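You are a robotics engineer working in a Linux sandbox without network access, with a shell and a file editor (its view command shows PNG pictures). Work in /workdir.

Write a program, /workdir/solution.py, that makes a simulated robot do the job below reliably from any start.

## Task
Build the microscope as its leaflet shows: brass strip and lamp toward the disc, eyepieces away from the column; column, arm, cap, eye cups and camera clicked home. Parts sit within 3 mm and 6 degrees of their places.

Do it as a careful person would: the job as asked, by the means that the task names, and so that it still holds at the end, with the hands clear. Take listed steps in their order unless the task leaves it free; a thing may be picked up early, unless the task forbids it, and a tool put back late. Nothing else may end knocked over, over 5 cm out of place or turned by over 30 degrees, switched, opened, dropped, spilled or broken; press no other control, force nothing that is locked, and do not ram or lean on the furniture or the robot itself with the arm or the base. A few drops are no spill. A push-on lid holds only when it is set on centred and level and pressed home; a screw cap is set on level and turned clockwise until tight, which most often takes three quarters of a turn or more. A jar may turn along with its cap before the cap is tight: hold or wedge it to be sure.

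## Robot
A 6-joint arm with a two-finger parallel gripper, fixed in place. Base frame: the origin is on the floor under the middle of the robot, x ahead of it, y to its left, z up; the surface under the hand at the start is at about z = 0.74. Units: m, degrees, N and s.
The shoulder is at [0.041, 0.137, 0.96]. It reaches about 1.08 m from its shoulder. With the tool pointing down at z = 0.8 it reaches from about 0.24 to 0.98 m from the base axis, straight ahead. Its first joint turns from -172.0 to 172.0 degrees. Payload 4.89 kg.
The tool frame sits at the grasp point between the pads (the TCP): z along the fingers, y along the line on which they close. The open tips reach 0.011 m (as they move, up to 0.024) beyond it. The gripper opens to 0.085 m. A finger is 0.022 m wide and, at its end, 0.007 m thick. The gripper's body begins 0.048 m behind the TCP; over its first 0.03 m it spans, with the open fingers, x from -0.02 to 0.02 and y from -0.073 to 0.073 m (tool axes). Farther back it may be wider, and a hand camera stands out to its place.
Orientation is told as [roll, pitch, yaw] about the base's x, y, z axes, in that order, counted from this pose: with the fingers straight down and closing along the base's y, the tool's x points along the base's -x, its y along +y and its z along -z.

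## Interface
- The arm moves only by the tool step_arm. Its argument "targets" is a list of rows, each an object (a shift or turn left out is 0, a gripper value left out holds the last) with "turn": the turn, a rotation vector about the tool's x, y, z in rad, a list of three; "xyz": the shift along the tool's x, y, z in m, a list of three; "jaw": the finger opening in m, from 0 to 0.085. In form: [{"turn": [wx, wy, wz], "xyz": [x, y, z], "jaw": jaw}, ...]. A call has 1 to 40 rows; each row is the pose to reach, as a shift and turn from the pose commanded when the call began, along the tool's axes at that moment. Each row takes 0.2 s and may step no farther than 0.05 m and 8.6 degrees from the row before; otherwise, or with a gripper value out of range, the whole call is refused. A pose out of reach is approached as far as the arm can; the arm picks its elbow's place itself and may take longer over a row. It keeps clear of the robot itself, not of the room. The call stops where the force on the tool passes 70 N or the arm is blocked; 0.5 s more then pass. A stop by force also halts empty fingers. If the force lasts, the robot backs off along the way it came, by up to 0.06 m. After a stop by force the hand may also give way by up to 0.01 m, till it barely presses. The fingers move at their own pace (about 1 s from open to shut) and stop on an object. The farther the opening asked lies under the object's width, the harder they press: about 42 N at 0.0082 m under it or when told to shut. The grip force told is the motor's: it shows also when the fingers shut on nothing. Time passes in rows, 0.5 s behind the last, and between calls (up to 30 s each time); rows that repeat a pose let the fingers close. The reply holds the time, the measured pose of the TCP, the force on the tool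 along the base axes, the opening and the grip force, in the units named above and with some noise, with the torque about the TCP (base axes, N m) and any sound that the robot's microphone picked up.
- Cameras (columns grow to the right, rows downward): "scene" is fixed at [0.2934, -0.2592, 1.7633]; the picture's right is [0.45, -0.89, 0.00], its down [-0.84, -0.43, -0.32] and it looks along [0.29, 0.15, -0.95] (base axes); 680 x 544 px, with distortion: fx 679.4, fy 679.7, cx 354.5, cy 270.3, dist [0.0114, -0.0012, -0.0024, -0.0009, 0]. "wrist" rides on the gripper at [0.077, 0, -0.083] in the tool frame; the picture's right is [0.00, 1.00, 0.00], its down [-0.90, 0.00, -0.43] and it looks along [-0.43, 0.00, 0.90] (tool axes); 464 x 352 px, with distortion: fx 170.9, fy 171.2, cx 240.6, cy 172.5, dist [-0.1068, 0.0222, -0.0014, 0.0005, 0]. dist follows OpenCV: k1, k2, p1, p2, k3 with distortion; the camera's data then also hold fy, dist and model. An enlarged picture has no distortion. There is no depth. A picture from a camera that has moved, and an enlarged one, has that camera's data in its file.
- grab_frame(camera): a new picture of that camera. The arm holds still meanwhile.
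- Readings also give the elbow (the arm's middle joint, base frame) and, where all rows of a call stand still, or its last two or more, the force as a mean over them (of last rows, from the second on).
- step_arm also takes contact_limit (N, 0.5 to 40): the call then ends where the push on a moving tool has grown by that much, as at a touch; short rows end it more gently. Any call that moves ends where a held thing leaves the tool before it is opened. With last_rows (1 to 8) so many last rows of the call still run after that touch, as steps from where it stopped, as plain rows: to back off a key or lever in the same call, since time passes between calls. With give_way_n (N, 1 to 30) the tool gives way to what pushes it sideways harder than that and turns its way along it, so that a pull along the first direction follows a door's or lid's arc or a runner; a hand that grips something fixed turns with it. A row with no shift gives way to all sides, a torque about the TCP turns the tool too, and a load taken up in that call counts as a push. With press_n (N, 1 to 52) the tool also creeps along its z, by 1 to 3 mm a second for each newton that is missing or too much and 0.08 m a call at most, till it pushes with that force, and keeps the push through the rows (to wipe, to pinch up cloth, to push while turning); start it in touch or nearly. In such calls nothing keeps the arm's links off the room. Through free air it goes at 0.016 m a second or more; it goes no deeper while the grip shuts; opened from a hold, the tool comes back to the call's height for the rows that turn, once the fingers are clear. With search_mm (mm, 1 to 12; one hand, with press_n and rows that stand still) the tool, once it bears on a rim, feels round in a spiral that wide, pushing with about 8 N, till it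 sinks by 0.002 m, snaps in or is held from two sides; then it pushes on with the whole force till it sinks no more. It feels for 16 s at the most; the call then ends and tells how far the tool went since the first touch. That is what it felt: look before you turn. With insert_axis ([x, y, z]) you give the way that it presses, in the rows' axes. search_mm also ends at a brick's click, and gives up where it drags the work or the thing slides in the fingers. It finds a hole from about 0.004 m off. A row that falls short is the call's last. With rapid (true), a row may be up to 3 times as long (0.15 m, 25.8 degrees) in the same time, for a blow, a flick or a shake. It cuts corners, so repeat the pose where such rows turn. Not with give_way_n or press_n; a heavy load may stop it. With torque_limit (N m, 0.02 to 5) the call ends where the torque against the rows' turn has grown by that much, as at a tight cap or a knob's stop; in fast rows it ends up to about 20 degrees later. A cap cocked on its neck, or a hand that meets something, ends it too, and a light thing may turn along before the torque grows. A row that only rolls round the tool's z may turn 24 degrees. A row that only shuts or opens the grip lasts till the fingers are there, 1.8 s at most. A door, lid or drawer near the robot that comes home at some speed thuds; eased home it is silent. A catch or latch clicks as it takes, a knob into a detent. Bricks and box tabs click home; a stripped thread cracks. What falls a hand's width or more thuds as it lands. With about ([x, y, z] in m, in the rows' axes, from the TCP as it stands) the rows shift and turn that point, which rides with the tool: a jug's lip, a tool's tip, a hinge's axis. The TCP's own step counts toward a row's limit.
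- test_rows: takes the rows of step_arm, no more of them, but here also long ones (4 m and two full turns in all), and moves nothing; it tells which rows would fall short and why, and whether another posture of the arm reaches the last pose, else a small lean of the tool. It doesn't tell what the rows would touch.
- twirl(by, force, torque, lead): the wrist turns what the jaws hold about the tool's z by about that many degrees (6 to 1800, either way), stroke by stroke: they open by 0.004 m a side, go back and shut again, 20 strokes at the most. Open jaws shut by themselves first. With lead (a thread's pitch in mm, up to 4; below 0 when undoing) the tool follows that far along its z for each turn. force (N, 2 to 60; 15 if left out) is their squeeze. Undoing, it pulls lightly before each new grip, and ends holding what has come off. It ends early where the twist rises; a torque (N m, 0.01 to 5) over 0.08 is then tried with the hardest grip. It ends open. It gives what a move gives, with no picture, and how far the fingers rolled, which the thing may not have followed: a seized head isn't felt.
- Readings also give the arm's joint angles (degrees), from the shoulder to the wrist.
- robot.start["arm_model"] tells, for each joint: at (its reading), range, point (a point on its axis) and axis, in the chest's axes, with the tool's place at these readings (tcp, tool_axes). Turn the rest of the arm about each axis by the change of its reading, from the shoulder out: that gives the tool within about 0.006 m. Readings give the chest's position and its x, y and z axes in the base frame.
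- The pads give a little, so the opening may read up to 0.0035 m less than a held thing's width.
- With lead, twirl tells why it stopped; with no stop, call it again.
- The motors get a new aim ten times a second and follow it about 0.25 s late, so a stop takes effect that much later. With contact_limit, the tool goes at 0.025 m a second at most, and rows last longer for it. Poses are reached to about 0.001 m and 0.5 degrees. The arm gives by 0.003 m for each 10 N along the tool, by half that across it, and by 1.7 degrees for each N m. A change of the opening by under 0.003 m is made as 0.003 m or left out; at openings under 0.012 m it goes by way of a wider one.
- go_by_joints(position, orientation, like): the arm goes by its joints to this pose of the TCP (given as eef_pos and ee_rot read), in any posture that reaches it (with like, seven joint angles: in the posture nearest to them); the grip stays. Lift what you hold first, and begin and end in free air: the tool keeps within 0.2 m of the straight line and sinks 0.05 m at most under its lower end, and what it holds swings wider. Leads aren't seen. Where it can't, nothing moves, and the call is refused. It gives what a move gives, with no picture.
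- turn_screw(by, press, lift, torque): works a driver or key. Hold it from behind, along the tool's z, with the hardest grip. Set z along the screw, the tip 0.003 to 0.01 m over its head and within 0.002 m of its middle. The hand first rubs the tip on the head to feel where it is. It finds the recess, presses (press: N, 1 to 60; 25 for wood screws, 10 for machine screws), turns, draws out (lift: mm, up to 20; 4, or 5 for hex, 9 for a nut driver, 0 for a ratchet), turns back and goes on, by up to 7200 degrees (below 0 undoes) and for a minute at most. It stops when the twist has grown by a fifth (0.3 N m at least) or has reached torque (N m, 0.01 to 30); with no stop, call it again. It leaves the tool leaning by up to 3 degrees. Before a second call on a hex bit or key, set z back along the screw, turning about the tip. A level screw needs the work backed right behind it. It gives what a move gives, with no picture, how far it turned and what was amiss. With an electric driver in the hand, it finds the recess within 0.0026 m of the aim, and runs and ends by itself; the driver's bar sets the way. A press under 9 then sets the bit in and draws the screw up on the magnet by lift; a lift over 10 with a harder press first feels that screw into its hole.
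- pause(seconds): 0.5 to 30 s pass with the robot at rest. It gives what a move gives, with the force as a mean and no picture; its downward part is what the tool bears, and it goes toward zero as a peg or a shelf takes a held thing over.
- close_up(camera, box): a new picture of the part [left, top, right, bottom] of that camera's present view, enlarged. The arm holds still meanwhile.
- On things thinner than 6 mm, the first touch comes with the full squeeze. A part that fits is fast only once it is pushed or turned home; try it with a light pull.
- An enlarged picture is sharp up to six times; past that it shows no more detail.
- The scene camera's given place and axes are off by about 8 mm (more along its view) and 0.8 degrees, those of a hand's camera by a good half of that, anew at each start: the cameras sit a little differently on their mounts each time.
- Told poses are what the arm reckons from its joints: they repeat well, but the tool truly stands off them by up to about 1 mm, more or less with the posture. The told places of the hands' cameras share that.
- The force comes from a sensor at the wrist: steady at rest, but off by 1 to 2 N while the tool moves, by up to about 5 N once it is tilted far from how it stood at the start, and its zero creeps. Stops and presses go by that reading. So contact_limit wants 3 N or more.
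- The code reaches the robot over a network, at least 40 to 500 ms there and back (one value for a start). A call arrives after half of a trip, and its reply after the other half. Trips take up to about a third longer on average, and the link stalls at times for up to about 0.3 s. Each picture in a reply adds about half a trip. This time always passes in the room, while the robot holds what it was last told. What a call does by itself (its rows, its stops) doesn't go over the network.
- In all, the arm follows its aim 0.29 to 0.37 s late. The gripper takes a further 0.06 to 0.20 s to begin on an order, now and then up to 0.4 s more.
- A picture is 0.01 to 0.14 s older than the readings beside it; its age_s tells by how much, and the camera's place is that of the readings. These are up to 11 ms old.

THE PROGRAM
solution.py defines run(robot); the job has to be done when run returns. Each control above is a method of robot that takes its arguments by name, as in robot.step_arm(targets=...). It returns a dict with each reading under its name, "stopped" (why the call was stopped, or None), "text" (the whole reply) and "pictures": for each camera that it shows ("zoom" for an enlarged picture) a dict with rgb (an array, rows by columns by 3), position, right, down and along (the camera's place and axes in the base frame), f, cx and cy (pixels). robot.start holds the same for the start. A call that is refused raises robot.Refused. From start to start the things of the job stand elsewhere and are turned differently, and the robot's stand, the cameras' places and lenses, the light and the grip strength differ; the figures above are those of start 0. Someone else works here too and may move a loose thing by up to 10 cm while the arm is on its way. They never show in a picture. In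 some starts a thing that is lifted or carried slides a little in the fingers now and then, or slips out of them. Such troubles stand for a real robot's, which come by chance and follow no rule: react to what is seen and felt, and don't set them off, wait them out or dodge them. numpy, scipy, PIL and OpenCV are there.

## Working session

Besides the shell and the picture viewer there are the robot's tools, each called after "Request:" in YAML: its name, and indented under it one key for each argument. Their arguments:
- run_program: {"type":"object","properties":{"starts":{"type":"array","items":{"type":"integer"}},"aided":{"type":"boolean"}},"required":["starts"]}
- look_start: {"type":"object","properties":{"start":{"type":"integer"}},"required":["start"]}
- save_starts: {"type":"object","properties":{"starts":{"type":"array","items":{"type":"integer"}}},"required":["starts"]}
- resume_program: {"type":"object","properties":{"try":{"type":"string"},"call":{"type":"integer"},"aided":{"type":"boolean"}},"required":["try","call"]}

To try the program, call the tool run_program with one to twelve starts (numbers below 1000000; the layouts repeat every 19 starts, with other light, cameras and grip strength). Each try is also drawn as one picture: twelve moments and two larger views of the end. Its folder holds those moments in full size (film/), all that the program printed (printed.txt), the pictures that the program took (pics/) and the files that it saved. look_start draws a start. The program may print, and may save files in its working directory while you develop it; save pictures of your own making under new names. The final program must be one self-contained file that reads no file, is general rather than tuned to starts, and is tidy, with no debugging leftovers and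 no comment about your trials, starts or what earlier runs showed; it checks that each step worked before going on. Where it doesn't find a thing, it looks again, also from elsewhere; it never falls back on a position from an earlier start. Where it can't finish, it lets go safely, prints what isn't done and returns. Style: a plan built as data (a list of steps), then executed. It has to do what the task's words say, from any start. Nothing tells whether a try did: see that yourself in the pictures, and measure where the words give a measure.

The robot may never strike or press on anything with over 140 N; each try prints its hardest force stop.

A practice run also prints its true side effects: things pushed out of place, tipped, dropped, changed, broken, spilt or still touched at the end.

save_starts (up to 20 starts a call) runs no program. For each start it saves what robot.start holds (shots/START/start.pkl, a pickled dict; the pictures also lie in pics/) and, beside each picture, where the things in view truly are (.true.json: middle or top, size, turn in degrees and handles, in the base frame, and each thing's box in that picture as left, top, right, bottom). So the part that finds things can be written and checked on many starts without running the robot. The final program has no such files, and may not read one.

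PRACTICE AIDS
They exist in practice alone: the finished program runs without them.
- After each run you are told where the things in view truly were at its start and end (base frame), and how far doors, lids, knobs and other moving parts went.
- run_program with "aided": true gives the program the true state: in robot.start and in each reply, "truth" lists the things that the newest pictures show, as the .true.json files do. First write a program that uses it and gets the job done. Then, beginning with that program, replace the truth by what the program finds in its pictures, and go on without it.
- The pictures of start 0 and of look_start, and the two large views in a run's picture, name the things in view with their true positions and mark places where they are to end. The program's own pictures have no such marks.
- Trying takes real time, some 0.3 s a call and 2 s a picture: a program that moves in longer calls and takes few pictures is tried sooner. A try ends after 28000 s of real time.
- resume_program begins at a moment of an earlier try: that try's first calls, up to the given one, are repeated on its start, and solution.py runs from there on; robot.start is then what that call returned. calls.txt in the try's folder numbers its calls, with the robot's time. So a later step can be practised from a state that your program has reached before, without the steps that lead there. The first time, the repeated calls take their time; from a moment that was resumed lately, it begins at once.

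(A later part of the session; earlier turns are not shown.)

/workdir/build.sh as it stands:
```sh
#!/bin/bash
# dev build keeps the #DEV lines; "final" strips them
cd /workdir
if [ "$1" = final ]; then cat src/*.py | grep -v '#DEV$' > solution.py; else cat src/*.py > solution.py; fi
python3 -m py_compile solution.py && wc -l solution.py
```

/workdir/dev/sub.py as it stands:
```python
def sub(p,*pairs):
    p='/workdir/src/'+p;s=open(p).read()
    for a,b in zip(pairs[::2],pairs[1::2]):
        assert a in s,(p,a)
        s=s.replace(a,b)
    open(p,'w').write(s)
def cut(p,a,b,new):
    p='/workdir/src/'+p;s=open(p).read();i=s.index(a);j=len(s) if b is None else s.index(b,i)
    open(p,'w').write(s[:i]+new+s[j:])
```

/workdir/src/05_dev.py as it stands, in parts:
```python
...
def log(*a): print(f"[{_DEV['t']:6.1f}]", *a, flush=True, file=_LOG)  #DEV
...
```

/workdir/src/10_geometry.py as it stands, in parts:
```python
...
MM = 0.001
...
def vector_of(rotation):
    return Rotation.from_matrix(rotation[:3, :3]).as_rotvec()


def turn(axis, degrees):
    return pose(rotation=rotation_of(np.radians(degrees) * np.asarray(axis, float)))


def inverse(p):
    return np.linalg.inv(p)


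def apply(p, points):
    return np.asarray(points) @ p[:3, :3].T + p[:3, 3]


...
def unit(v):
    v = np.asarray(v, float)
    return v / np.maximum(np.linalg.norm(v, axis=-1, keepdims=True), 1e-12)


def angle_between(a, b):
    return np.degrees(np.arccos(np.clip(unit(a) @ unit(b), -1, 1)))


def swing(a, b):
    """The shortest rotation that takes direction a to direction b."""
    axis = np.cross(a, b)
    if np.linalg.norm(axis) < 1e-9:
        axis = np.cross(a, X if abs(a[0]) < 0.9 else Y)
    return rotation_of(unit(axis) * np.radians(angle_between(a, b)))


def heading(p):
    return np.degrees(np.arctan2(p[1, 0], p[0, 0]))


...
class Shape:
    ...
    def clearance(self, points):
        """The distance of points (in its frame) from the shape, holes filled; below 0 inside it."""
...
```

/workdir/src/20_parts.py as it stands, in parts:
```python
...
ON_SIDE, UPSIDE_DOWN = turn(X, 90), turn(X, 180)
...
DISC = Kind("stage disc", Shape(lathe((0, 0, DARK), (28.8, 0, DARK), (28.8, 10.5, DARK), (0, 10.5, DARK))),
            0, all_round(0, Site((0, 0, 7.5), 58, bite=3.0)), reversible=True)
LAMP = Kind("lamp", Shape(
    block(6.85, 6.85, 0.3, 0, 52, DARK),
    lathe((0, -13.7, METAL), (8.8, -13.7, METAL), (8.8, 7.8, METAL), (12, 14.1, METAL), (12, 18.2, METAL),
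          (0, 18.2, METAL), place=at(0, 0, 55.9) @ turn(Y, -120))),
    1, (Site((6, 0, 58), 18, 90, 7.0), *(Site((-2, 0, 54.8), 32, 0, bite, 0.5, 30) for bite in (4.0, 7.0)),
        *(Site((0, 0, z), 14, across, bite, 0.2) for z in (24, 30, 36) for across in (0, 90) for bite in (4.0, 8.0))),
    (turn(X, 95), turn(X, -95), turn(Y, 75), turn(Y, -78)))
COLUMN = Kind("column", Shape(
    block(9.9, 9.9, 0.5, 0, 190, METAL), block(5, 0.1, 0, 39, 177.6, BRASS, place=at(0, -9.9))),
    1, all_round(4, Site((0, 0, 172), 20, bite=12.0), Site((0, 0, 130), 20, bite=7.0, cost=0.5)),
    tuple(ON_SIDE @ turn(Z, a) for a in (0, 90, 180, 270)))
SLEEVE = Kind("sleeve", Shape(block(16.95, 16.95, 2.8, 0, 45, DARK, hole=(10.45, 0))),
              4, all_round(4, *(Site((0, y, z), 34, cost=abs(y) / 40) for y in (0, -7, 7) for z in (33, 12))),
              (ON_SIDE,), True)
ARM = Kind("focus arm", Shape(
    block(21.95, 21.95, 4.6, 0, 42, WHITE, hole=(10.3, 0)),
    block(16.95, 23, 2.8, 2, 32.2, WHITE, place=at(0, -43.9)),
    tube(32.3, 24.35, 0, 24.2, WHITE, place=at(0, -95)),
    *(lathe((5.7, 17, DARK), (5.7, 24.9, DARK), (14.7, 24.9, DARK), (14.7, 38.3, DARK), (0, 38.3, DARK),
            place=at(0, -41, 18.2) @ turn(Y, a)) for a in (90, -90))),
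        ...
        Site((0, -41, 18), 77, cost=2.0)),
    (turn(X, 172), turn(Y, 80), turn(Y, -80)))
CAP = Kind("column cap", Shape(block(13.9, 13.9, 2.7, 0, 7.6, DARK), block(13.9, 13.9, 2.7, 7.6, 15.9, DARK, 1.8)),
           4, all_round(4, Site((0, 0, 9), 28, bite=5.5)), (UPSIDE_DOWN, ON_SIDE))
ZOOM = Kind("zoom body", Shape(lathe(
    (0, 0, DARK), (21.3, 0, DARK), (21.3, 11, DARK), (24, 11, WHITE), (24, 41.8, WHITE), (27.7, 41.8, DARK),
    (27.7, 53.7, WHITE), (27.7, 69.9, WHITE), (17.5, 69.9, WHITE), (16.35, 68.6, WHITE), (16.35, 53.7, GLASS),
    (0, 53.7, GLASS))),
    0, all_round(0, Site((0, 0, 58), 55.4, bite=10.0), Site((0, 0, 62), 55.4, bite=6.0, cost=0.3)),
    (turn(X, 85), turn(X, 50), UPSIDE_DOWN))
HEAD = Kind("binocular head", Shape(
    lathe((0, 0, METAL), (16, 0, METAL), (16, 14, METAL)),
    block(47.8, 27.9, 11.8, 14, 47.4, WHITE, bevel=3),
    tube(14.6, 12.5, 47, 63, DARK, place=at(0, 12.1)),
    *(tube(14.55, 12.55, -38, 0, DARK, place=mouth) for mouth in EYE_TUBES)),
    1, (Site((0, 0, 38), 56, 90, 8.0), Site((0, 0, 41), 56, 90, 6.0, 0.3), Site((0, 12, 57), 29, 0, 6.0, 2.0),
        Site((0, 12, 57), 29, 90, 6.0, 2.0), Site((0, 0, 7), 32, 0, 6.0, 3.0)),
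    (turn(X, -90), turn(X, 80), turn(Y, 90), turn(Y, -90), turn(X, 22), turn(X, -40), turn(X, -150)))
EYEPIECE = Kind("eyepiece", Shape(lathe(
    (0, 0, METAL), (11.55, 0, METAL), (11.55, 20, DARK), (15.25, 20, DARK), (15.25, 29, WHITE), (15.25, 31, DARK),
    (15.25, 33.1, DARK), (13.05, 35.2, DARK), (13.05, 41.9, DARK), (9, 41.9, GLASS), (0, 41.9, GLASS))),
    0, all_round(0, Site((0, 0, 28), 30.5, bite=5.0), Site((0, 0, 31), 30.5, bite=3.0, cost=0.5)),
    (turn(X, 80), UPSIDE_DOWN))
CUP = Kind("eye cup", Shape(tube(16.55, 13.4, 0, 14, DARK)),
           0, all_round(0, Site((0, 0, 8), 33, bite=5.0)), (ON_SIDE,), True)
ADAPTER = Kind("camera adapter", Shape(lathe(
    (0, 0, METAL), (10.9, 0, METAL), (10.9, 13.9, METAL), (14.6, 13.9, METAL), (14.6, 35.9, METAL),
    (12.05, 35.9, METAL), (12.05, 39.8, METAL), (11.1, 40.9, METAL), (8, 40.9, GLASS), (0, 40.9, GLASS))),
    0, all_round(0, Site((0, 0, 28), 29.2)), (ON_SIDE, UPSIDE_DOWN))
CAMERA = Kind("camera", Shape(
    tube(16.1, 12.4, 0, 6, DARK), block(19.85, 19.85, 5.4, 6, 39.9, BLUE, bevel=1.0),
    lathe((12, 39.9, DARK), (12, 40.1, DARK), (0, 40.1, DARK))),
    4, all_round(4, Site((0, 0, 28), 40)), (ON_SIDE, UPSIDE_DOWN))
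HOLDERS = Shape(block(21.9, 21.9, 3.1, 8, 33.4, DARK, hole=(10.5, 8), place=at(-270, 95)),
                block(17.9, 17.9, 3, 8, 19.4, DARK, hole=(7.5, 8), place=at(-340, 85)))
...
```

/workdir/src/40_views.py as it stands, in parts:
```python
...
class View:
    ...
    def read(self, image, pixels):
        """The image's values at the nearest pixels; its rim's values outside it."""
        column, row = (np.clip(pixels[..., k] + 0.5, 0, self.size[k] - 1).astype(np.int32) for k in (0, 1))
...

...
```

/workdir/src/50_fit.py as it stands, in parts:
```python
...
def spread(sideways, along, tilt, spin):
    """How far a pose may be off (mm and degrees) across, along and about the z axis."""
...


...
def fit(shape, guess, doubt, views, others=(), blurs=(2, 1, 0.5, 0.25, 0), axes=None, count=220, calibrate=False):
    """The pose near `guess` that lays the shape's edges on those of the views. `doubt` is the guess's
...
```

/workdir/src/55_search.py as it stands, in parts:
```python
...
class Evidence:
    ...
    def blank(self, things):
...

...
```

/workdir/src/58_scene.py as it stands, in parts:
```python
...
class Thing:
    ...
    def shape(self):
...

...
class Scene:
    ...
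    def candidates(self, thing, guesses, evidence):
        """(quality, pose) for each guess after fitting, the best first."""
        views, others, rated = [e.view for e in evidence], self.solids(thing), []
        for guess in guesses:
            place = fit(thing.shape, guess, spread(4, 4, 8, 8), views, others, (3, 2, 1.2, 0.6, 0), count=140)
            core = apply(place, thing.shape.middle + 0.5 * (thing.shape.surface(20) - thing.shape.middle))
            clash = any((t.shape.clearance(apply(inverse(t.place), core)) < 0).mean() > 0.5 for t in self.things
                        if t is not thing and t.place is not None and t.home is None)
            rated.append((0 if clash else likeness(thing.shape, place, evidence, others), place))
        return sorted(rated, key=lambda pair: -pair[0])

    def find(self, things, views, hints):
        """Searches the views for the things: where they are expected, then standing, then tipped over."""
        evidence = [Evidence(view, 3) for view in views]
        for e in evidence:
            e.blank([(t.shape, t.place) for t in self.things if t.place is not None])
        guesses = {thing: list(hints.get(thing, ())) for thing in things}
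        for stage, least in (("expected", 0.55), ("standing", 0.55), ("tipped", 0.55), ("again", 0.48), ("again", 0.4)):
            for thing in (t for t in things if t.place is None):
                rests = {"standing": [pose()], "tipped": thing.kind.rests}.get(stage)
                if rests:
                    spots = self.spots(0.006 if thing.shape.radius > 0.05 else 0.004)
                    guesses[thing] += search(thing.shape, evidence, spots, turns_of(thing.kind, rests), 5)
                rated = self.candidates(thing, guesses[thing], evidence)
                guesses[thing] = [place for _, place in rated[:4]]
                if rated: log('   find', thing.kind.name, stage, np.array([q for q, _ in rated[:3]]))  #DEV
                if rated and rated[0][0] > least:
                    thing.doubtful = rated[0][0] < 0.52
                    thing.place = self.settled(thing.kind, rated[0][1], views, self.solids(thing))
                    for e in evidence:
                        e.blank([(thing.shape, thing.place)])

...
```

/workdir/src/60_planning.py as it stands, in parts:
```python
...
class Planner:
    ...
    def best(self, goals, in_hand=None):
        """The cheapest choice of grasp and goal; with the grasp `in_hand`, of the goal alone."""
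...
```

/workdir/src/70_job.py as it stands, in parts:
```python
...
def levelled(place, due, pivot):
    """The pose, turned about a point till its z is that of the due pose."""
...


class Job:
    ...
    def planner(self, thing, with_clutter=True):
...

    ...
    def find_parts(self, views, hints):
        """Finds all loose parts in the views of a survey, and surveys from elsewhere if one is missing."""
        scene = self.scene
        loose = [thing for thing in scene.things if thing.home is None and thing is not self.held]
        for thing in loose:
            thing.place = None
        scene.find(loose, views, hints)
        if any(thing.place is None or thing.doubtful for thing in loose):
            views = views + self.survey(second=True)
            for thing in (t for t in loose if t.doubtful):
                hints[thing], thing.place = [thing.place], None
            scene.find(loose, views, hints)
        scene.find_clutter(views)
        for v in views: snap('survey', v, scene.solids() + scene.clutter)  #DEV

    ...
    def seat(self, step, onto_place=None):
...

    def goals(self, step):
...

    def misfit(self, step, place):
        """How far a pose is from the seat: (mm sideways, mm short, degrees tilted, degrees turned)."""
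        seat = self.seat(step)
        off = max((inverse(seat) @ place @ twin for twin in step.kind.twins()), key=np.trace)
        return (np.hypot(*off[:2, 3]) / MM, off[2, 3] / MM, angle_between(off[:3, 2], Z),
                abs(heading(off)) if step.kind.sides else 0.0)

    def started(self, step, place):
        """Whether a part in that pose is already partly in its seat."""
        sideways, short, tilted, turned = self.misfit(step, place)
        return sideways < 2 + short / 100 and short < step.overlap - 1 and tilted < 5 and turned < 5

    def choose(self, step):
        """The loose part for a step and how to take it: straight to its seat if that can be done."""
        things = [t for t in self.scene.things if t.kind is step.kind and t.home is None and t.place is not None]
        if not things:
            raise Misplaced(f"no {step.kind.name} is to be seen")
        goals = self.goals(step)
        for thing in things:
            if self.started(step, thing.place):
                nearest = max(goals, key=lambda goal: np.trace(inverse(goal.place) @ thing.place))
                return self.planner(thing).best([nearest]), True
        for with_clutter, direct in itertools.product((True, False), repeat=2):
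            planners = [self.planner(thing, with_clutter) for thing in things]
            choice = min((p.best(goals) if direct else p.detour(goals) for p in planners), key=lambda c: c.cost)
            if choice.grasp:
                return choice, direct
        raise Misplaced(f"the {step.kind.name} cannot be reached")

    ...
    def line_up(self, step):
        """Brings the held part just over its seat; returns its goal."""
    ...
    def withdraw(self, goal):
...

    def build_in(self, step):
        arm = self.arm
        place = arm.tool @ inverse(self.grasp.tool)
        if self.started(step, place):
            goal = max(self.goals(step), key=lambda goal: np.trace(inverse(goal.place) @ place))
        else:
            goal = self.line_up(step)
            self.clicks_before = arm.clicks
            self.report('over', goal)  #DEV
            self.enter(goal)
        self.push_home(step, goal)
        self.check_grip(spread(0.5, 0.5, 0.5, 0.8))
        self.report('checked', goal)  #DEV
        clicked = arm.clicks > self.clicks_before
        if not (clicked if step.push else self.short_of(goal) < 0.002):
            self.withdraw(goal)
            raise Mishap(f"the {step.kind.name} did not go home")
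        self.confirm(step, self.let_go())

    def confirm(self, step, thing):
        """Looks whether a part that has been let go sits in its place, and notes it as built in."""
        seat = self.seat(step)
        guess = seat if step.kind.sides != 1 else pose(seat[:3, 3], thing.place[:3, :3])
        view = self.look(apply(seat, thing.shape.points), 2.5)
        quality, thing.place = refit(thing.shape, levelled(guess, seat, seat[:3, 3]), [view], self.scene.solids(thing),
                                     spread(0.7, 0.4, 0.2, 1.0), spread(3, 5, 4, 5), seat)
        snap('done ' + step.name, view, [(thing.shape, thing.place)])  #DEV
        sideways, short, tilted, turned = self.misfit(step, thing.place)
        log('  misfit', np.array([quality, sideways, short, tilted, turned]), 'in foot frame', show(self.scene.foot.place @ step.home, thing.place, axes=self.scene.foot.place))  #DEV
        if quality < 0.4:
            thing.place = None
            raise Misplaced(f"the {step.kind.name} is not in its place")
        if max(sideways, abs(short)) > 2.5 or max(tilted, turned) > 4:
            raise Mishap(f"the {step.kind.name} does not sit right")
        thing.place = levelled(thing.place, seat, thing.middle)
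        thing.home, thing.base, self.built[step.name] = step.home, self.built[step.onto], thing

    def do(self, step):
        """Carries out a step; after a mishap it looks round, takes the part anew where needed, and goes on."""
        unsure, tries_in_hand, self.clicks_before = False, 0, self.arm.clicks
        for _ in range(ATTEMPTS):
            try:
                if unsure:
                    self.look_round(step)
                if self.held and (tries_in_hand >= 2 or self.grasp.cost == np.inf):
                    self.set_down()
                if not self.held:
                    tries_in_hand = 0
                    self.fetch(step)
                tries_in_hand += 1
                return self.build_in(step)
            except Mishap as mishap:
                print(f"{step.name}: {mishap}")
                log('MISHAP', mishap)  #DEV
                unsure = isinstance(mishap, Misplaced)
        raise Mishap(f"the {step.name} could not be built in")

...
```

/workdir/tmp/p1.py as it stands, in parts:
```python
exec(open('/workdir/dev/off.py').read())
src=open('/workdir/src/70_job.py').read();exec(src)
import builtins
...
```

View /workdir/tmp/a.png

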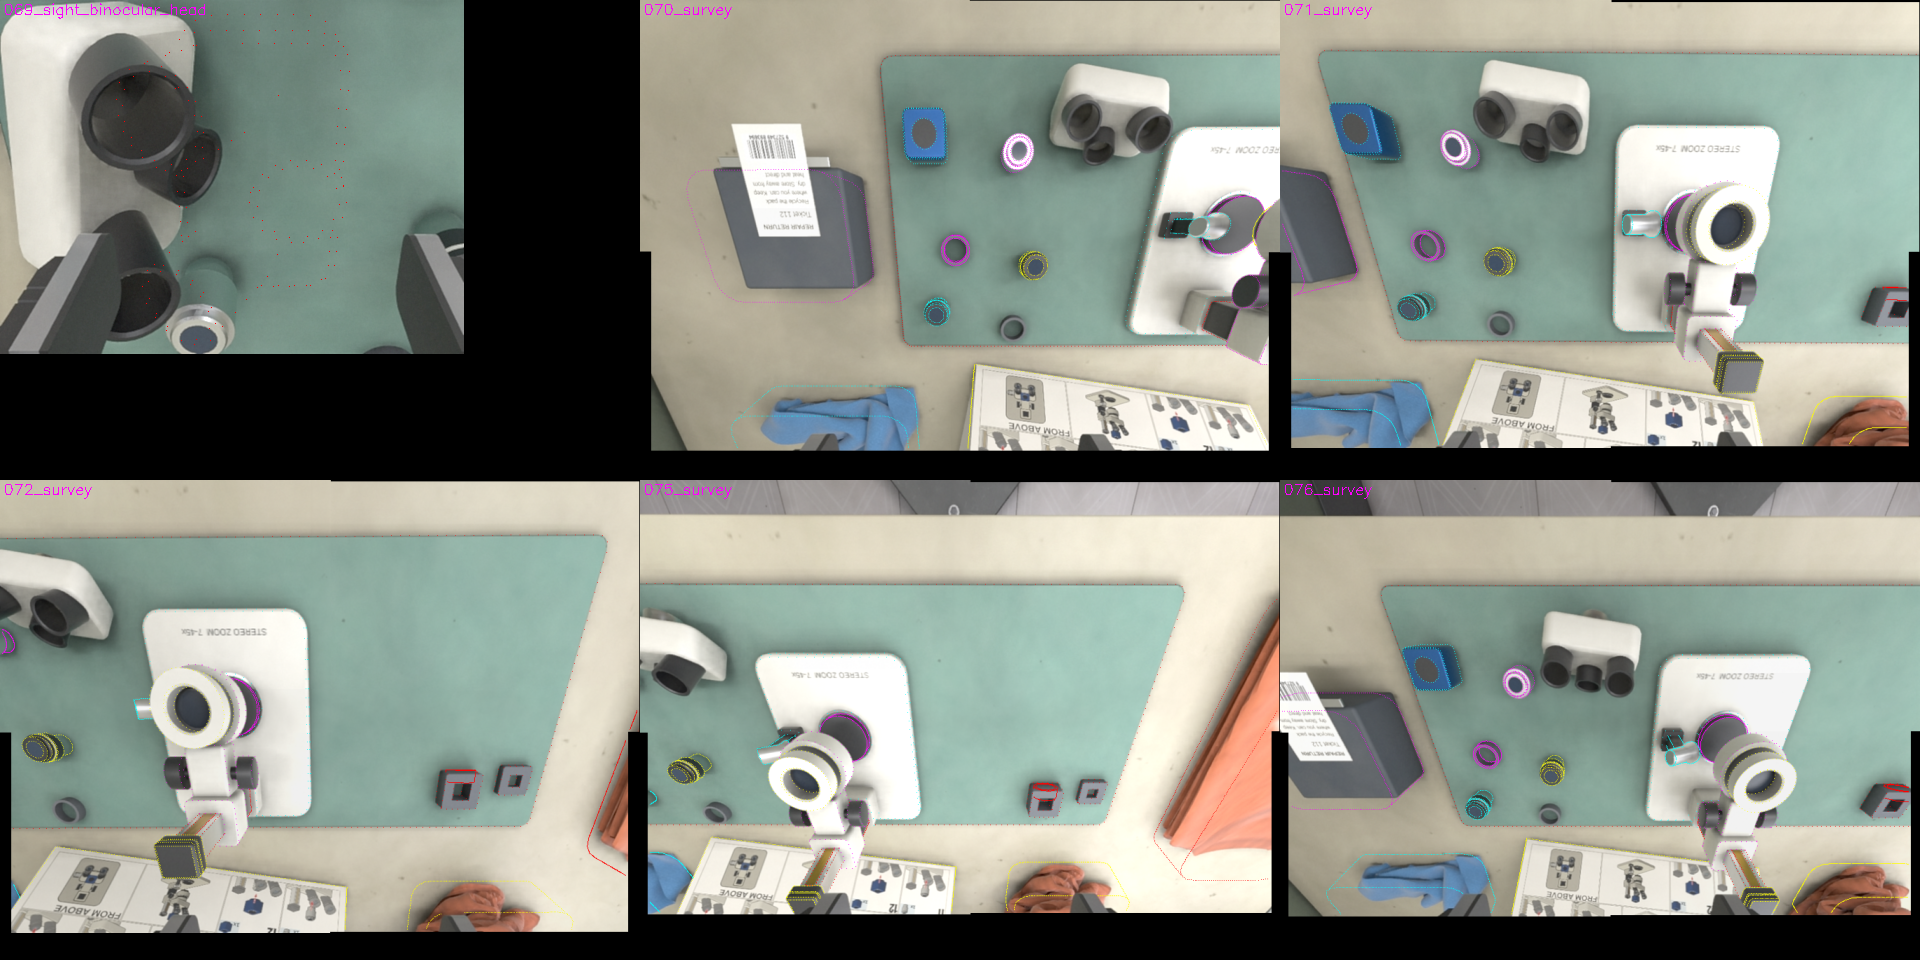

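```bash
cd /workdir && cat dev/fitdims.py | head -70; cat dev/off.py
```

```text
"""parametric model fitting (development only)"""
import pickle,sys
exec(open('/workdir/src/10_geometry.py').read())
from PIL import Image
class V:
    def __init__(s,p,tool=None):
        s.rgb=p['rgb'];s.img=cv2.GaussianBlur(np.sqrt(p['rgb'].astype(np.float32)+4)*16,(0,0),0.7)
        R=np.c_[p['right'],p['down'],p['along']];u,_,vt=np.linalg.svd(R)
        s.told=pose(p['position'],u@vt);s.f=p['f'];s.c=np.array([p['cx'],p['cy']]);s.tool=tool
    def cam(s,C): return nudged(s.told,C[:6])
    def proj(s,C,P):
        Q=apply(inverse(s.cam(C)),P);return s.c+s.f*(1+C[6])*Q[:,:2]/Q[:,2:]
def peaks(v,uv,n,R):
    t=np.arange(-R-1,R+1.01,0.5);tan=n[:,::-1]*[1,-1]
    pr=0
    for s in(-2,-1,0,1,2):
        g=(uv+s*tan)[:,None]+t[None,:,None]*n[:,None]
        pr=pr+cv2.remap(v.img,g.astype(np.float32),None,cv2.INTER_LINEAR,borderMode=cv2.BORDER_REPLICATE)/5
    g=np.linalg.norm(pr[:,2:]-pr[:,:-2],axis=2)/1.73;t=t[1:-1]
    a,b,c=g[:,:-2],g[:,1:-1],g[:,2:]
    pk=(b>=a)&(b>c);off=0.25*(a-c)/np.minimum(a-2*b+c,-1e-6)
    w=pk*b**2/(b**2+4.0**2)
    return t[1:-1]+np.clip(off,-.25,.25),w
def fit(build,par,free,T,views,C,fitC=False,dof=(0,1,5),sched=(12,8,5,3,2,1.5,1.2,1.2),N=900,extra=None):
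    par=dict(par);C=C.copy()
    for sig in sched:
        S=build(par);Sd=[]
        for k in free:
            q=dict(par);q[k]+=0.02;Sd.append(build(q))
        Js=[];Ds=[];Ws=[]
        for v in views:
            eye=apply(inverse(T),v.cam(C)[:3,3]);e,P,D=S.outline(eye,N)
            Pw=apply(T,P);uv=v.proj(C,Pw)
            ok=(uv>4).all(1)&(uv<np.array(v.rgb.shape[1::-1])-4).all(1)&(Pw[:,2]>0.7395)
            e,P,D,Pw,uv=e[ok],P[ok],D[ok],Pw[ok],uv[ok]
            tan=unit(v.proj(C,apply(T,P+D*1e-4))-uv);n=tan[:,::-1]*[1,-1]
            cols=[]
            a,b=S.points[S.edges[e,0]],S.points[S.edges[e,1]];fr=(np.linalg.norm(P-a,axis=1)/np.linalg.norm(b-a,axis=1))[:,None]
            for S2 in Sd:
                P2=S2.points[S.edges[e,0]]*(1-fr)+S2.points[S.edges[e,1]]*fr
                cols.append(((v.proj(C,apply(T,P2))-uv)*n).sum(1)/0.02)
            for k in dof:
                d=np.zeros(6);d[k]=1e-5;cols.append(((v.proj(C,apply(nudged(T,d),P))-uv)*n).sum(1)/1e-2)
            if fitC:
                for k in range(fitC):
                    d=np.zeros(7);d[k]=1e-5;cols.append(((v.proj(C+d,Pw)-uv)*n).sum(1)/1e-2)
            t,w=peaks(v,uv,n,int(2.5*sig+2));Js.append(np.array(cols).T);Ds.append(t);Ws.append(w)
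        J,t,w=np.concatenate(Js),np.concatenate(Ds),np.concatenate(Ws);x=np.zeros(J.shape[1])
        lam=np.r_[np.full(len(free),sig*2.0),np.full(J.shape[1]-len(free),0.05)]
        for it in range(6):
            k=w*np.exp(-0.5*((t-(J@x)[:,None])/sig)**2);s=k.sum(1);tg=(k*t).sum(1)/(s+1e-9);W=s/(s+0.15)
            H=J.T@(J*W[:,None])+np.diag(lam);x=np.linalg.solve(H,J.T@(W*tg))
        for i,k in enumerate(free):par[k]+=x[i]
        d=np.zeros(6);d[list(dof)]=x[len(free):len(free)+len(dof)]*1e-3;T=nudged(T,d)
        if fitC:C[:fitC]+=x[-fitC:]*1e-3
    sd=np.sqrt(np.diag(np.linalg.inv(H)))
    print('rms',np.sqrt((W*(tg-J@x)**2).sum()/W.sum()).round(2),'supp',W.mean().round(2),' '.join(f'{k}={par[k]:.2f}'+('?' if sd[i]>0.15 else '') for i,k in enumerate(free)),'| pos',(T[:3,3]*1000).round(1),round(heading(T),2),'tilt',angle_between(T[:3,2],Z).round(2))
    return par,T,C
def draw(S,T,views,C,out,cols=4,sc=1):
    ims=[]
    for v in views:
        im=cv2.resize((255*(v.rgb/255.)**0.7).astype(np.uint8),None,fx=sc,fy=sc,interpolation=cv2.INTER_CUBIC)
        e,P,D=S.outline(apply(inverse(T),v.cam(C)[:3,3]),700)
        for u in (v.proj(C,apply(T,P))+.5)*sc-.5:
            x,y=np.round(u).astype(int)
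            if 0<=y<im.shape[0] and 0<=x<im.shape[1]: im[y,x]=(255,0,0)
        ims.append(im)
    return ims
def save(ims,out,cols=4):
    h=max(i.shape[0] for i in ims);w=max(i.shape[1] for i in ims);M=np.zeros((h*((len(ims)+cols-1)//cols),w*cols,3),np.uint8)
"""offline helpers (development only)"""
import glob,pickle,json,sys,time,os
os.environ.setdefault('OMP_NUM_THREADS','1');os.environ.setdefault('OPENBLAS_NUM_THREADS','1')
for _f in sorted(glob.glob('/workdir/src/[0-6]*.py')): exec(compile(open(_f).read(),_f,'exec'))
from PIL import Image
np.set_printoptions(precision=2,suppress=True,linewidth=170)
class Cam: pass
def load(s,run='007'):
    m,vs=pickle.load(open(f'/workdir/runs/{run}_start{s}/views.pkl','rb'))
    c=Cam();c.told_mount=m;c.mount=m.copy();out=[]
    for tag,rgb,known,f,centre,tool,jaw,j in vs:
        v=View([dict(rgb=rgb,f=f,cx=centre[0],cy=centre[1])],tool,jaw,c);v.known=known;v.tag=tag;out.append(v)
    return c,out
NAMES={'microscope foot':FOOT,'black stage disc':DISC,'spot lamp':LAMP,'black spacer sleeve':SLEEVE,'zoom body':ZOOM,'binocular head':HEAD,'eyepiece':EYEPIECE,'silver camera adapter':ADAPTER,'square column':COLUMN,'focus arm':ARM,'column cap':CAP,'grey eye cup':CUP,'blue camera':CAMERA}
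def truth(s):
    t=json.load(open(glob.glob(f'/workdir/shots/{s%19}/pics/*scene*.true.json')[0]))['things']
    return [(NAMES[x['name']],x) for x in t if x['name'] in NAMES]
def tpose(k,x):
    R=turn(Z,x['yaw']);return pose(np.array(x['centre'])-R[:3,:3]@k.shape.middle)@R
def overlay(v,items,sc=1,n=400,gamma=.8):
    im=cv2.resize((255*(np.clip(v.rgb,0,255)/255.)**gamma).astype(np.uint8),None,fx=sc,fy=sc,interpolation=cv2.INTER_CUBIC)
    for i,(S,T) in enumerate(items):
        e,P,D=S.outline(apply(inverse(T),v.eye),n)
        for u in (v.pixels(apply(T,P))+.5)*sc-.5:
            x,y=np.round(u).astype(int)
            if 0<=y<im.shape[0] and 0<=x<im.shape[1]: im[y,x]=[(255,0,0),(255,255,0),(0,255,255),(255,0,255)][i%4]
    return im
def save(ims,out='/workdir/tmp/a.png',cols=4):
    h=max(i.shape[0] for i in ims);w=max(i.shape[1] for i in ims);M=np.zeros((h*((len(ims)+cols-1)//cols),w*min(cols,len(ims)),3),np.uint8)
    for k,i in enumerate(ims):M[h*(k//cols):h*(k//cols)+i.shape[0],w*(k%cols):w*(k%cols)+i.shape[1]]=i
    Image.fromarray(M).save(out)
```

```bash
cd /workdir && cat > tmp/rests.py <<'EOF'
exec(open('/workdir/dev/off.py').read())
from scipy.spatial import ConvexHull
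for k in (DISC,LAMP,COLUMN,SLEEVE,ARM,CAP,ZOOM,HEAD,EYEPIECE,CUP,ADAPTER,CAMERA):
    S=k.shape;P=S.points*1000
    g=np.random.rand(60000,3)*(P.max(0)-P.min(0))+P.min(0);com=g[S.clearance(g/1000)<0].mean(0)
    H=ConvexHull(P);N=H.equations
    # roll from random directions to local minima of the centre's height
    out=[]
    for d in unit(np.random.randn(600,3)):
        h=lambda d:((P-com)@d.T).max(0)
        for s in (0.03,)*80+(0.01,)*20+(0.003,)*20:
            c=unit(d+s*np.random.randn(30,3));v=h(c)
            if v.min()<h(d): d=c[v.argmin()]
        if k.sides==0: d=np.array([0,np.hypot(d[0],d[1]),d[2]])
        for o in out:
            if angle_between(o[0],d)<5: o[1]+=1;break
        else: out.append([d,1,h(d)])
    print(k.name,com.round(0))
    for d,n,hh in sorted(out,key=lambda o:-o[1]):
        if n>4: print('    down',d.round(2),n,round(hh,1),'swing',np.degrees(vector_of(swing(d,-Z))).round(0))
EOF
python3 tmp/rests.py
```

```text
stage disc [-0.  0.  5.]
    down [ 0.  0. -1.] 245 5.2 swing [-0.  0.  0.]
    down [0. 0. 1.] 240 5.3 swing [-180.   -0.   -0.]
    down [0. 1. 0.] 115 28.8 swing [-90.  -0.  -0.]
lamp [-2. -0. 39.]
    down [ 0.16 -0.99 -0.04] 219 9.8 swing [86. 14.  0.]
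    down [ 0.16  0.99 -0.04] 219 9.9 swing [-86.  14.   0.]
    down [-0.97 -0.   -0.25] 87 14.7 swing [  0. -75.   0.]
    down [ 0.99 -0.   -0.17] 65 15.3 swing [ 0. 80.  0.]
    down [ 0.  0. -1.] 7 39.3 swing [-0.  0.  0.]
column [-0. -0. 95.]
    down [-0.  1. -0.] 166 9.9 swing [-90.  -0.   0.]
    down [-1.  0.  0.] 152 9.9 swing [ -0. -90.  -0.]
    down [ 1.  0. -0.] 141 9.9 swing [-0. 90.  0.]
    down [ 0. -1. -0.] 137 10.0 swing [90.  0.  0.]
sleeve [-0.  0. 23.]
    down [ 0. -1.  0.] 123 17.0 swing [90.  0.  0.]
    down [-1. -0. -0.] 122 16.9 swing [  0. -90.   0.]
    down [1. 0. 0.] 119 17.0 swing [-0. 90.  0.]
    down [0. 1. 0.] 110 17.0 swing [-90.   0.  -0.]
    down [-0. -0.  1.] 71 22.5 swing [ 148. -103.    0.]
    down [-0. -0. -1.] 55 22.5 swing [ 0. -0.  0.]
focus arm [  0. -46.  17.]
    down [-0.   -0.17  0.99] 241 21.0 swing [170.  -0.   0.]
    down [-0. -0. -1.] 182 16.7 swing [ 0. -0.  0.]
    down [ 1. -0. -0.] 86 38.2 swing [ 0. 90.  0.]
    down [-1. -0.  0.] 74 38.4 swing [  0. -90.  -0.]
    down [0. 1. 0.] 17 67.6 swing [-90.   0.  -0.]
column cap [-0. -0.  8.]
    down [-0. -0.  1.] 197 7.9 swing [ 142. -110.    0.]
    down [ 0. -0. -1.] 148 8.0 swing [0. 0. 0.]
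    down [-0.  1.  0.] 81 13.9 swing [-90.  -0.  -0.]
    down [ 0. -1.  0.] 62 13.9 swing [90.  0.  0.]
    down [-1. -0. -0.] 57 13.9 swing [  0. -90.   0.]
    down [1. 0. 0.] 55 13.9 swing [-0. 90.  0.]
zoom body [ 0.  0. 39.]
    down [ 0.    0.99 -0.12] 497 27.0 swing [-83.   0.   0.]
    down [0. 0. 1.] 70 31.3 swing [-180.   -0.   -0.]
    down [ 0.  0. -1.] 33 38.6 swing [-0.  0.  0.]
binocular head [ 0. -2. 36.]
    down [ 0.   -0.98 -0.2 ] 166 29.0 swing [79.  0.  0.]
    down [ 0.  1. -0.] 95 30.0 swing [-90.   0.   0.]
    down [-0.  0. -1.] 92 35.6 swing [-0. -0.  0.]
    down [-0.    0.4   0.92] 47 36.7 swing [-156.   -0.   -0.]
    down [ 0.   -0.5   0.87] 42 43.9 swing [150.   0.   0.]
    down [-1.  0.  0.] 42 47.9 swing [ -0. -90.  -0.]
    down [ 1. -0. -0.] 31 47.7 swing [ 0. 90.  0.]
    down [0.36 0.59 0.72] 30 38.2 swing [-116.   71.   -0.]
    down [-0.36  0.59  0.72] 30 38.3 swing [-116.  -71.   -0.]
    down [-0.    0.82 -0.57] 25 35.2 swing [-55.  -0.   0.]
eyepiece [-0.  0. 23.]
    down [ 0.  1. -0.] 507 15.2 swing [-90.   0.   0.]
    down [0. 0. 1.] 52 19.0 swing [-180.   -0.   -0.]
    down [ 0.  0. -1.] 41 22.9 swing [-0.  0.  0.]
eye cup [-0.  0.  7.]
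    down [ 0.  1. -0.] 253 16.5 swing [-90.   0.   0.]
    down [0. 0. 1.] 183 7.0 swing [-180.   -0.   -0.]
    down [ 0.  0. -1.] 164 7.0 swing [-0.  0.  0.]
camera adapter [ 0. -0. 22.]
    down [ 0.  1. -0.] 522 14.6 swing [-90.   0.   0.]
    down [0. 0. 1.] 49 18.8 swing [-180.   -0.   -0.]
    down [ 0.  0. -1.] 29 22.1 swing [-0.  0.  0.]
camera [ 0.  0. 21.]
    down [-1.  0. -0.] 114 19.9 swing [ -0. -90.   0.]
    down [ 0. -1. -0.] 105 19.9 swing [90.  0.  0.]
    down [1. 0. 0.] 100 19.9 swing [-0. 90.  0.]
    down [0. 0. 1.] 100 18.9 swing [-113.  140.    0.]
    down [ 0.  1. -0.] 94 19.8 swing [-90.   0.   0.]
    down [ 0.  0. -1.] 87 21.2 swing [-0.  0.  0.]
```

```bash
cd /workdir && cat > tmp/e1.py <<'EOF'
exec(open('/workdir/dev/sub.py').read())
sub('20_parts.py',
'(turn(X, -90), turn(X, 80), turn(Y, 90), turn(Y, -90), turn(X, 22), turn(X, -40), turn(X, -150)))',
'(*(turn(X, a) for a in (-53, 53, -90, 79, -156, 150)), *(turn(Y, a) for a in (24, -24, 90, -90))))',
'(turn(X, 172), turn(Y, 80), turn(Y, -80)))','(turn(X, 170), turn(Y, 90), turn(Y, -90)))',
'(turn(X, 80), UPSIDE_DOWN))','(ON_SIDE, turn(X, 80), UPSIDE_DOWN))',
'(turn(X, 95), turn(X, -95), turn(Y, 75), turn(Y, -78)))','(turn(X, 90) @ turn(Z, -9), turn(X, -90) @ turn(Z, 9), turn(Y, 80), turn(Y, -75)))',
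'(turn(X, 85), turn(X, 50), UPSIDE_DOWN))','(turn(X, 83), turn(X, 50), UPSIDE_DOWN))')
sub('58_scene.py',
'''            clash = any((t.shape.clearance(apply(inverse(t.place), core)) < 0).mean() > 0.5 for t in self.things
                        if t is not thing and t.place is not None and t.home is None)
''','''            clash = any((shape.clearance(apply(inverse(where), core)) < 0.002).mean() > 0.5 for shape, where in taken)
''',
'''        for guess in guesses:
            place = fit(thing.shape, guess, spread(4''','''        loose = [t for t in self.things if t is not thing and t.place is not None and t.home is None]
        taken = [(HOLDERS, self.board), *((t.shape, t.place) for t in loose)]
        for guess in guesses:
            place = fit(thing.shape, guess, spread(4''',
'''            e.blank([(t.shape, t.place) for t in self.things if t.place is not None])''',
'''            e.blank([(HOLDERS, self.board), *((t.shape, t.place) for t in self.things if t.place is not None)])''',
'(("expected", 0.55),','(("expected", 0.48),',
'thing.doubtful = rated[0][0] < 0.52','thing.doubtful = stage == "again"')
sub('70_job.py',
'''            thing.place = None
        scene.find(loose, views, hints)''','''            thing.place, thing.doubtful = None, False
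        scene.find(loose, views, hints)''',
'''        return (np.hypot(*off[:2, 3]) / MM, off[2, 3] / MM, angle_between(off[:3, 2], Z),
                abs(heading(off)) if step.kind.sides else 0.0)
''','''        x, y, z = (apply(off, step.kind.shape.middle) - step.kind.shape.middle) / MM
        return np.hypot(x, y), z, angle_between(off[:3, 2], Z), abs(heading(off)) if step.kind.sides else 0.0

    def seated(self, step, place):
        sideways, short, tilted, turned = self.misfit(step, place)
        return max(sideways, abs(short)) < 3 and tilted < 6 and turned < 4
''',
'''        sideways, short, tilted, turned = self.misfit(step, place)
        return sideways < 2 + short / 100 and short < step.overlap - 1 and tilted < 5 and turned < 5
''','''        sideways, short, tilted, _ = self.misfit(step, place)
        return sideways < 4 and short < step.overlap - 1 and tilted < 8
''',
'''        if self.started(step, place):
            goal = max(self.goals(step), key=lambda goal: np.trace(inverse(goal.place) @ place))
        else:
            goal = self.line_up(step)
''','''        goal, started = self.nearest_goal(step, place), self.started(step, place)
        if started and not step.push:
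            self.withdraw(goal)
        if not (started and step.push):
            goal = self.line_up(step)
''',
'''                nearest = max(goals, key=lambda goal: np.trace(inverse(goal.place) @ thing.place))
                return self.planner(thing).best([nearest]), True
''','''                return self.planner(thing).best([self.nearest_goal(step, thing.place)]), True
''',
'''    def misfit(self, step, place):''','''    def nearest_goal(self, step, place):
        return max(self.goals(step), key=lambda goal: np.trace(inverse(goal.place) @ place))

    def misfit(self, step, place):''',
'''        sideways, short, tilted, turned = self.misfit(step, thing.place)
        log('  misfit', np.array([quality, sideways, short, tilted, turned]),''','''        log('  misfit', np.array([quality, *self.misfit(step, thing.place)]),''',
'''        if max(sideways, abs(short)) > 2.5 or max(tilted, turned) > 4:''','''        if not self.seated(step, thing.place):''',
'''                if not self.held:
                    tries_in_hand = 0
''','''                if not self.held:
                    for thing in self.loose(step):
                        if self.seated(step, thing.place) and (not step.push or self.arm.clicks > self.clicks_before):
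                            return self.note_built(step, thing)
                    tries_in_hand = 0
''',
'''        thing.place = levelled(thing.place, seat, thing.middle)
        thing.home''','''        self.note_built(step, thing)

    def note_built(self, step, thing):
        thing.place = levelled(thing.place, self.seat(step), thing.middle)
        thing.home''',
'''        things = [t for t in self.scene.things if t.kind is step.kind and t.home is None and t.place is not None]
''','''        things = self.loose(step)
''',
'''    def choose(self, step):''','''    def loose(self, step):
        return [t for t in self.scene.things if t.kind is step.kind and t.home is None and t.place is not None]

    def choose(self, step):''')
EOF
python3 tmp/e1.py && ./build.sh; python3 - <<'EOF'
exec(open('/workdir/dev/off.py').read())
for r in LAMP.rests: print((-Z)@r[:3,:3])
EOF
```

```text
1916 solution.py
[ 0.16 -0.99 -0.  ]
[ 0.16  0.99 -0.  ]
[ 0.98  0.   -0.17]
[-0.97  0.   -0.26]
```

Request:
run_program:
  starts: [0,12]

```text
start 0: the program ran to its end; ended at 802 s after 437 calls; force stops 0; side effects: none; picture: runs/012_start0/film.png
truly, at the start (base frame, m): microscope foot middle [0.556, -0.13, 0.773], turned -90.0 degrees; black stage disc middle [0.461, 0.205, 0.753], turned -90.0 degrees; spot lamp middle [0.697, 0.285, 0.775], turned -33.0 degrees; black spacer sleeve middle [0.555, 0.229, 0.77], turned 3.0 degrees; zoom body middle [0.66, -0.276, 0.783], turned -42.0 degrees; binocular head middle [0.492, -0.295, 0.788], turned -90.0 degrees; eyepiece middle [0.577, -0.348, 0.769], turned 47.0 degrees; eyepiece middle [0.631, -0.46, 0.769], turned -90.0 degrees; silver camera adapter middle [0.47, -0.374, 0.768], turned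 -99.0 degrees; square column middle [0.631, 0.14, 0.843], turned -90.0 degrees; focus arm middle [0.544, 0.04, 0.769], turned -90.0 degrees; column cap middle [0.475, 0.137, 0.756], turned -78.0 degrees; grey eye cup middle [0.659, -0.363, 0.755], turned 109.0 degrees; grey eye cup middle [0.562, -0.437, 0.755], turned 63.0 degrees; blue camera middle [0.456, -0.465, 0.768], turned -90.0 degrees; folded orange t-shirt middle [0.56, 0.486, 0.769], turned -89.0 degrees
truly, at the end (base frame, m): microscope foot middle [0.559, -0.132, 0.773], turned -90.0 degrees; black stage disc middle [0.539, -0.132, 0.769], turned -105.0 degrees; spot lamp middle [0.54, -0.193, 0.799], turned -91.0 degrees; black spacer sleeve middle [0.634, -0.132, 0.82], turned -90.0 degrees; zoom body middle [0.54, -0.131, 0.861], turned -20.0 degrees; binocular head middle [0.536, -0.13, 0.921], turned -104.0 degrees; eyepiece middle [0.522, -0.095, 0.955], turned 74.0 degrees; eyepiece middle [0.508, -0.155, 0.955], turned -103.0 degrees; silver camera adapter middle [0.471, -0.375, 0.768], turned -99.0 degrees; square column middle [0.634, -0.132, 0.859], turned -90.0 degrees; focus arm middle [0.582, -0.132, 0.864], turned -90.0 degrees; column cap middle [0.634, -0.132, 0.954], turned -91.0 degrees; grey eye cup middle [0.504, 0.073, 0.755], turned 136.0 degrees; grey eye cup middle [0.563, -0.438, 0.755], turned 63.0 degrees; blue camera middle [0.457, -0.466, 0.768], turned -90.0 degrees; green work board middle [0.537, -0.131, 0.757], turned -90.0 degrees
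zoom body: the fingers missed the zoom body
left eye cup: the eye cup did not go home
left eye cup: the eye cup did not go home
left eye cup: the eye cup did not go home
left eye cup: the eye cup did not go home
left eye cup: the eye cup did not go home
left eye cup: the eye cup did not go home
left eye cup: the eye cup did not go home
left eye cup: the eye cup did not go home
Stopped: the left eye cup could not be built in
Not done: left eye cup, right eye cup, camera adapter, camera

start 12: the program ran to its end; ended at 304 s after 229 calls; force stops 0; side effects: none; picture: runs/012_start12/film.png
truly, at the start (base frame, m): microscope foot middle [0.656, 0.02, 0.773], turned -90.0 degrees; black stage disc middle [0.561, 0.355, 0.753], turned -90.0 degrees; spot lamp middle [0.808, 0.261, 0.775], turned 164.0 degrees; black spacer sleeve middle [0.51, 0.222, 0.77], turned 89.0 degrees; zoom body middle [0.758, -0.127, 0.783], turned 177.0 degrees; binocular head middle [0.54, -0.15, 0.788], turned 58.0 degrees; eyepiece middle [0.733, -0.197, 0.769], turned -34.0 degrees; eyepiece middle [0.707, -0.341, 0.769], turned 5.0 degrees; silver camera adapter middle [0.678, -0.201, 0.768], turned 117.0 degrees; square column middle [0.731, 0.29, 0.843], turned -90.0 degrees; focus arm middle [0.644, 0.19, 0.769], turned -90.0 degrees; column cap middle [0.556, 0.28, 0.756], turned -90.0 degrees; grey eye cup middle [0.651, -0.25, 0.755], turned 90.0 degrees; grey eye cup middle [0.761, -0.328, 0.755], turned -10.0 degrees; blue camera middle [0.644, -0.336, 0.768], turned -122.0 degrees; green work board middle [0.636, 0.02, 0.757], turned -90.0 degrees
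truly, at the end (base frame, m): microscope foot middle [0.656, 0.02, 0.773], turned -90.0 degrees; black stage disc middle [0.635, 0.02, 0.769], turned -149.0 degrees; spot lamp middle [0.808, 0.261, 0.775], turned 164.0 degrees; black spacer sleeve middle [0.51, 0.222, 0.77], turned 89.0 degrees; zoom body middle [0.758, -0.127, 0.783], turned 177.0 degrees; binocular head middle [0.54, -0.15, 0.788], turned 58.0 degrees; eyepiece middle [0.733, -0.197, 0.769], turned -34.0 degrees; eyepiece middle [0.707, -0.341, 0.769], turned 5.0 degrees; silver camera adapter middle [0.678, -0.201, 0.768], turned 117.0 degrees; square column middle [0.731, 0.29, 0.843], turned -90.0 degrees; focus arm middle [0.644, 0.19, 0.769], turned -90.0 degrees; column cap middle [0.556, 0.28, 0.756], turned -90.0 degrees; grey eye cup middle [0.651, -0.25, 0.755], turned 90.0 degrees; grey eye cup middle [0.761, -0.328, 0.755], turned -10.0 degrees; blue camera middle [0.644, -0.336, 0.768], turned -122.0 degrees; orange t-shirt middle [0.971, 0.344, 0.793], its own corners (two of the hem, then the upper outer ends) [[1.063, 0.316, 0.742], [1.017, 0.333, 0.741], [1.061, 0.407, 0.755], [1.049, 0.389, 0.745]], the middle of its top edge [0.949, 0.344, 0.834], 11% lying open
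lamp: the lamp is no longer where it was
lamp: the lamp is no longer where it was
lamp: the lamp is no longer where it was
lamp: the lamp is no longer where it was
lamp: the lamp is no longer where it was
lamp: the lamp is no longer where it was
lamp: the lamp is no longer where it was
lamp: the lamp is no longer where it was
Stopped: the lamp could not be built in
Not done: lamp, column, sleeve, focus arm, column cap, zoom body, head, left eyepiece, right eyepiece, left eye cup, right eye cup, camera adapter, camera
```

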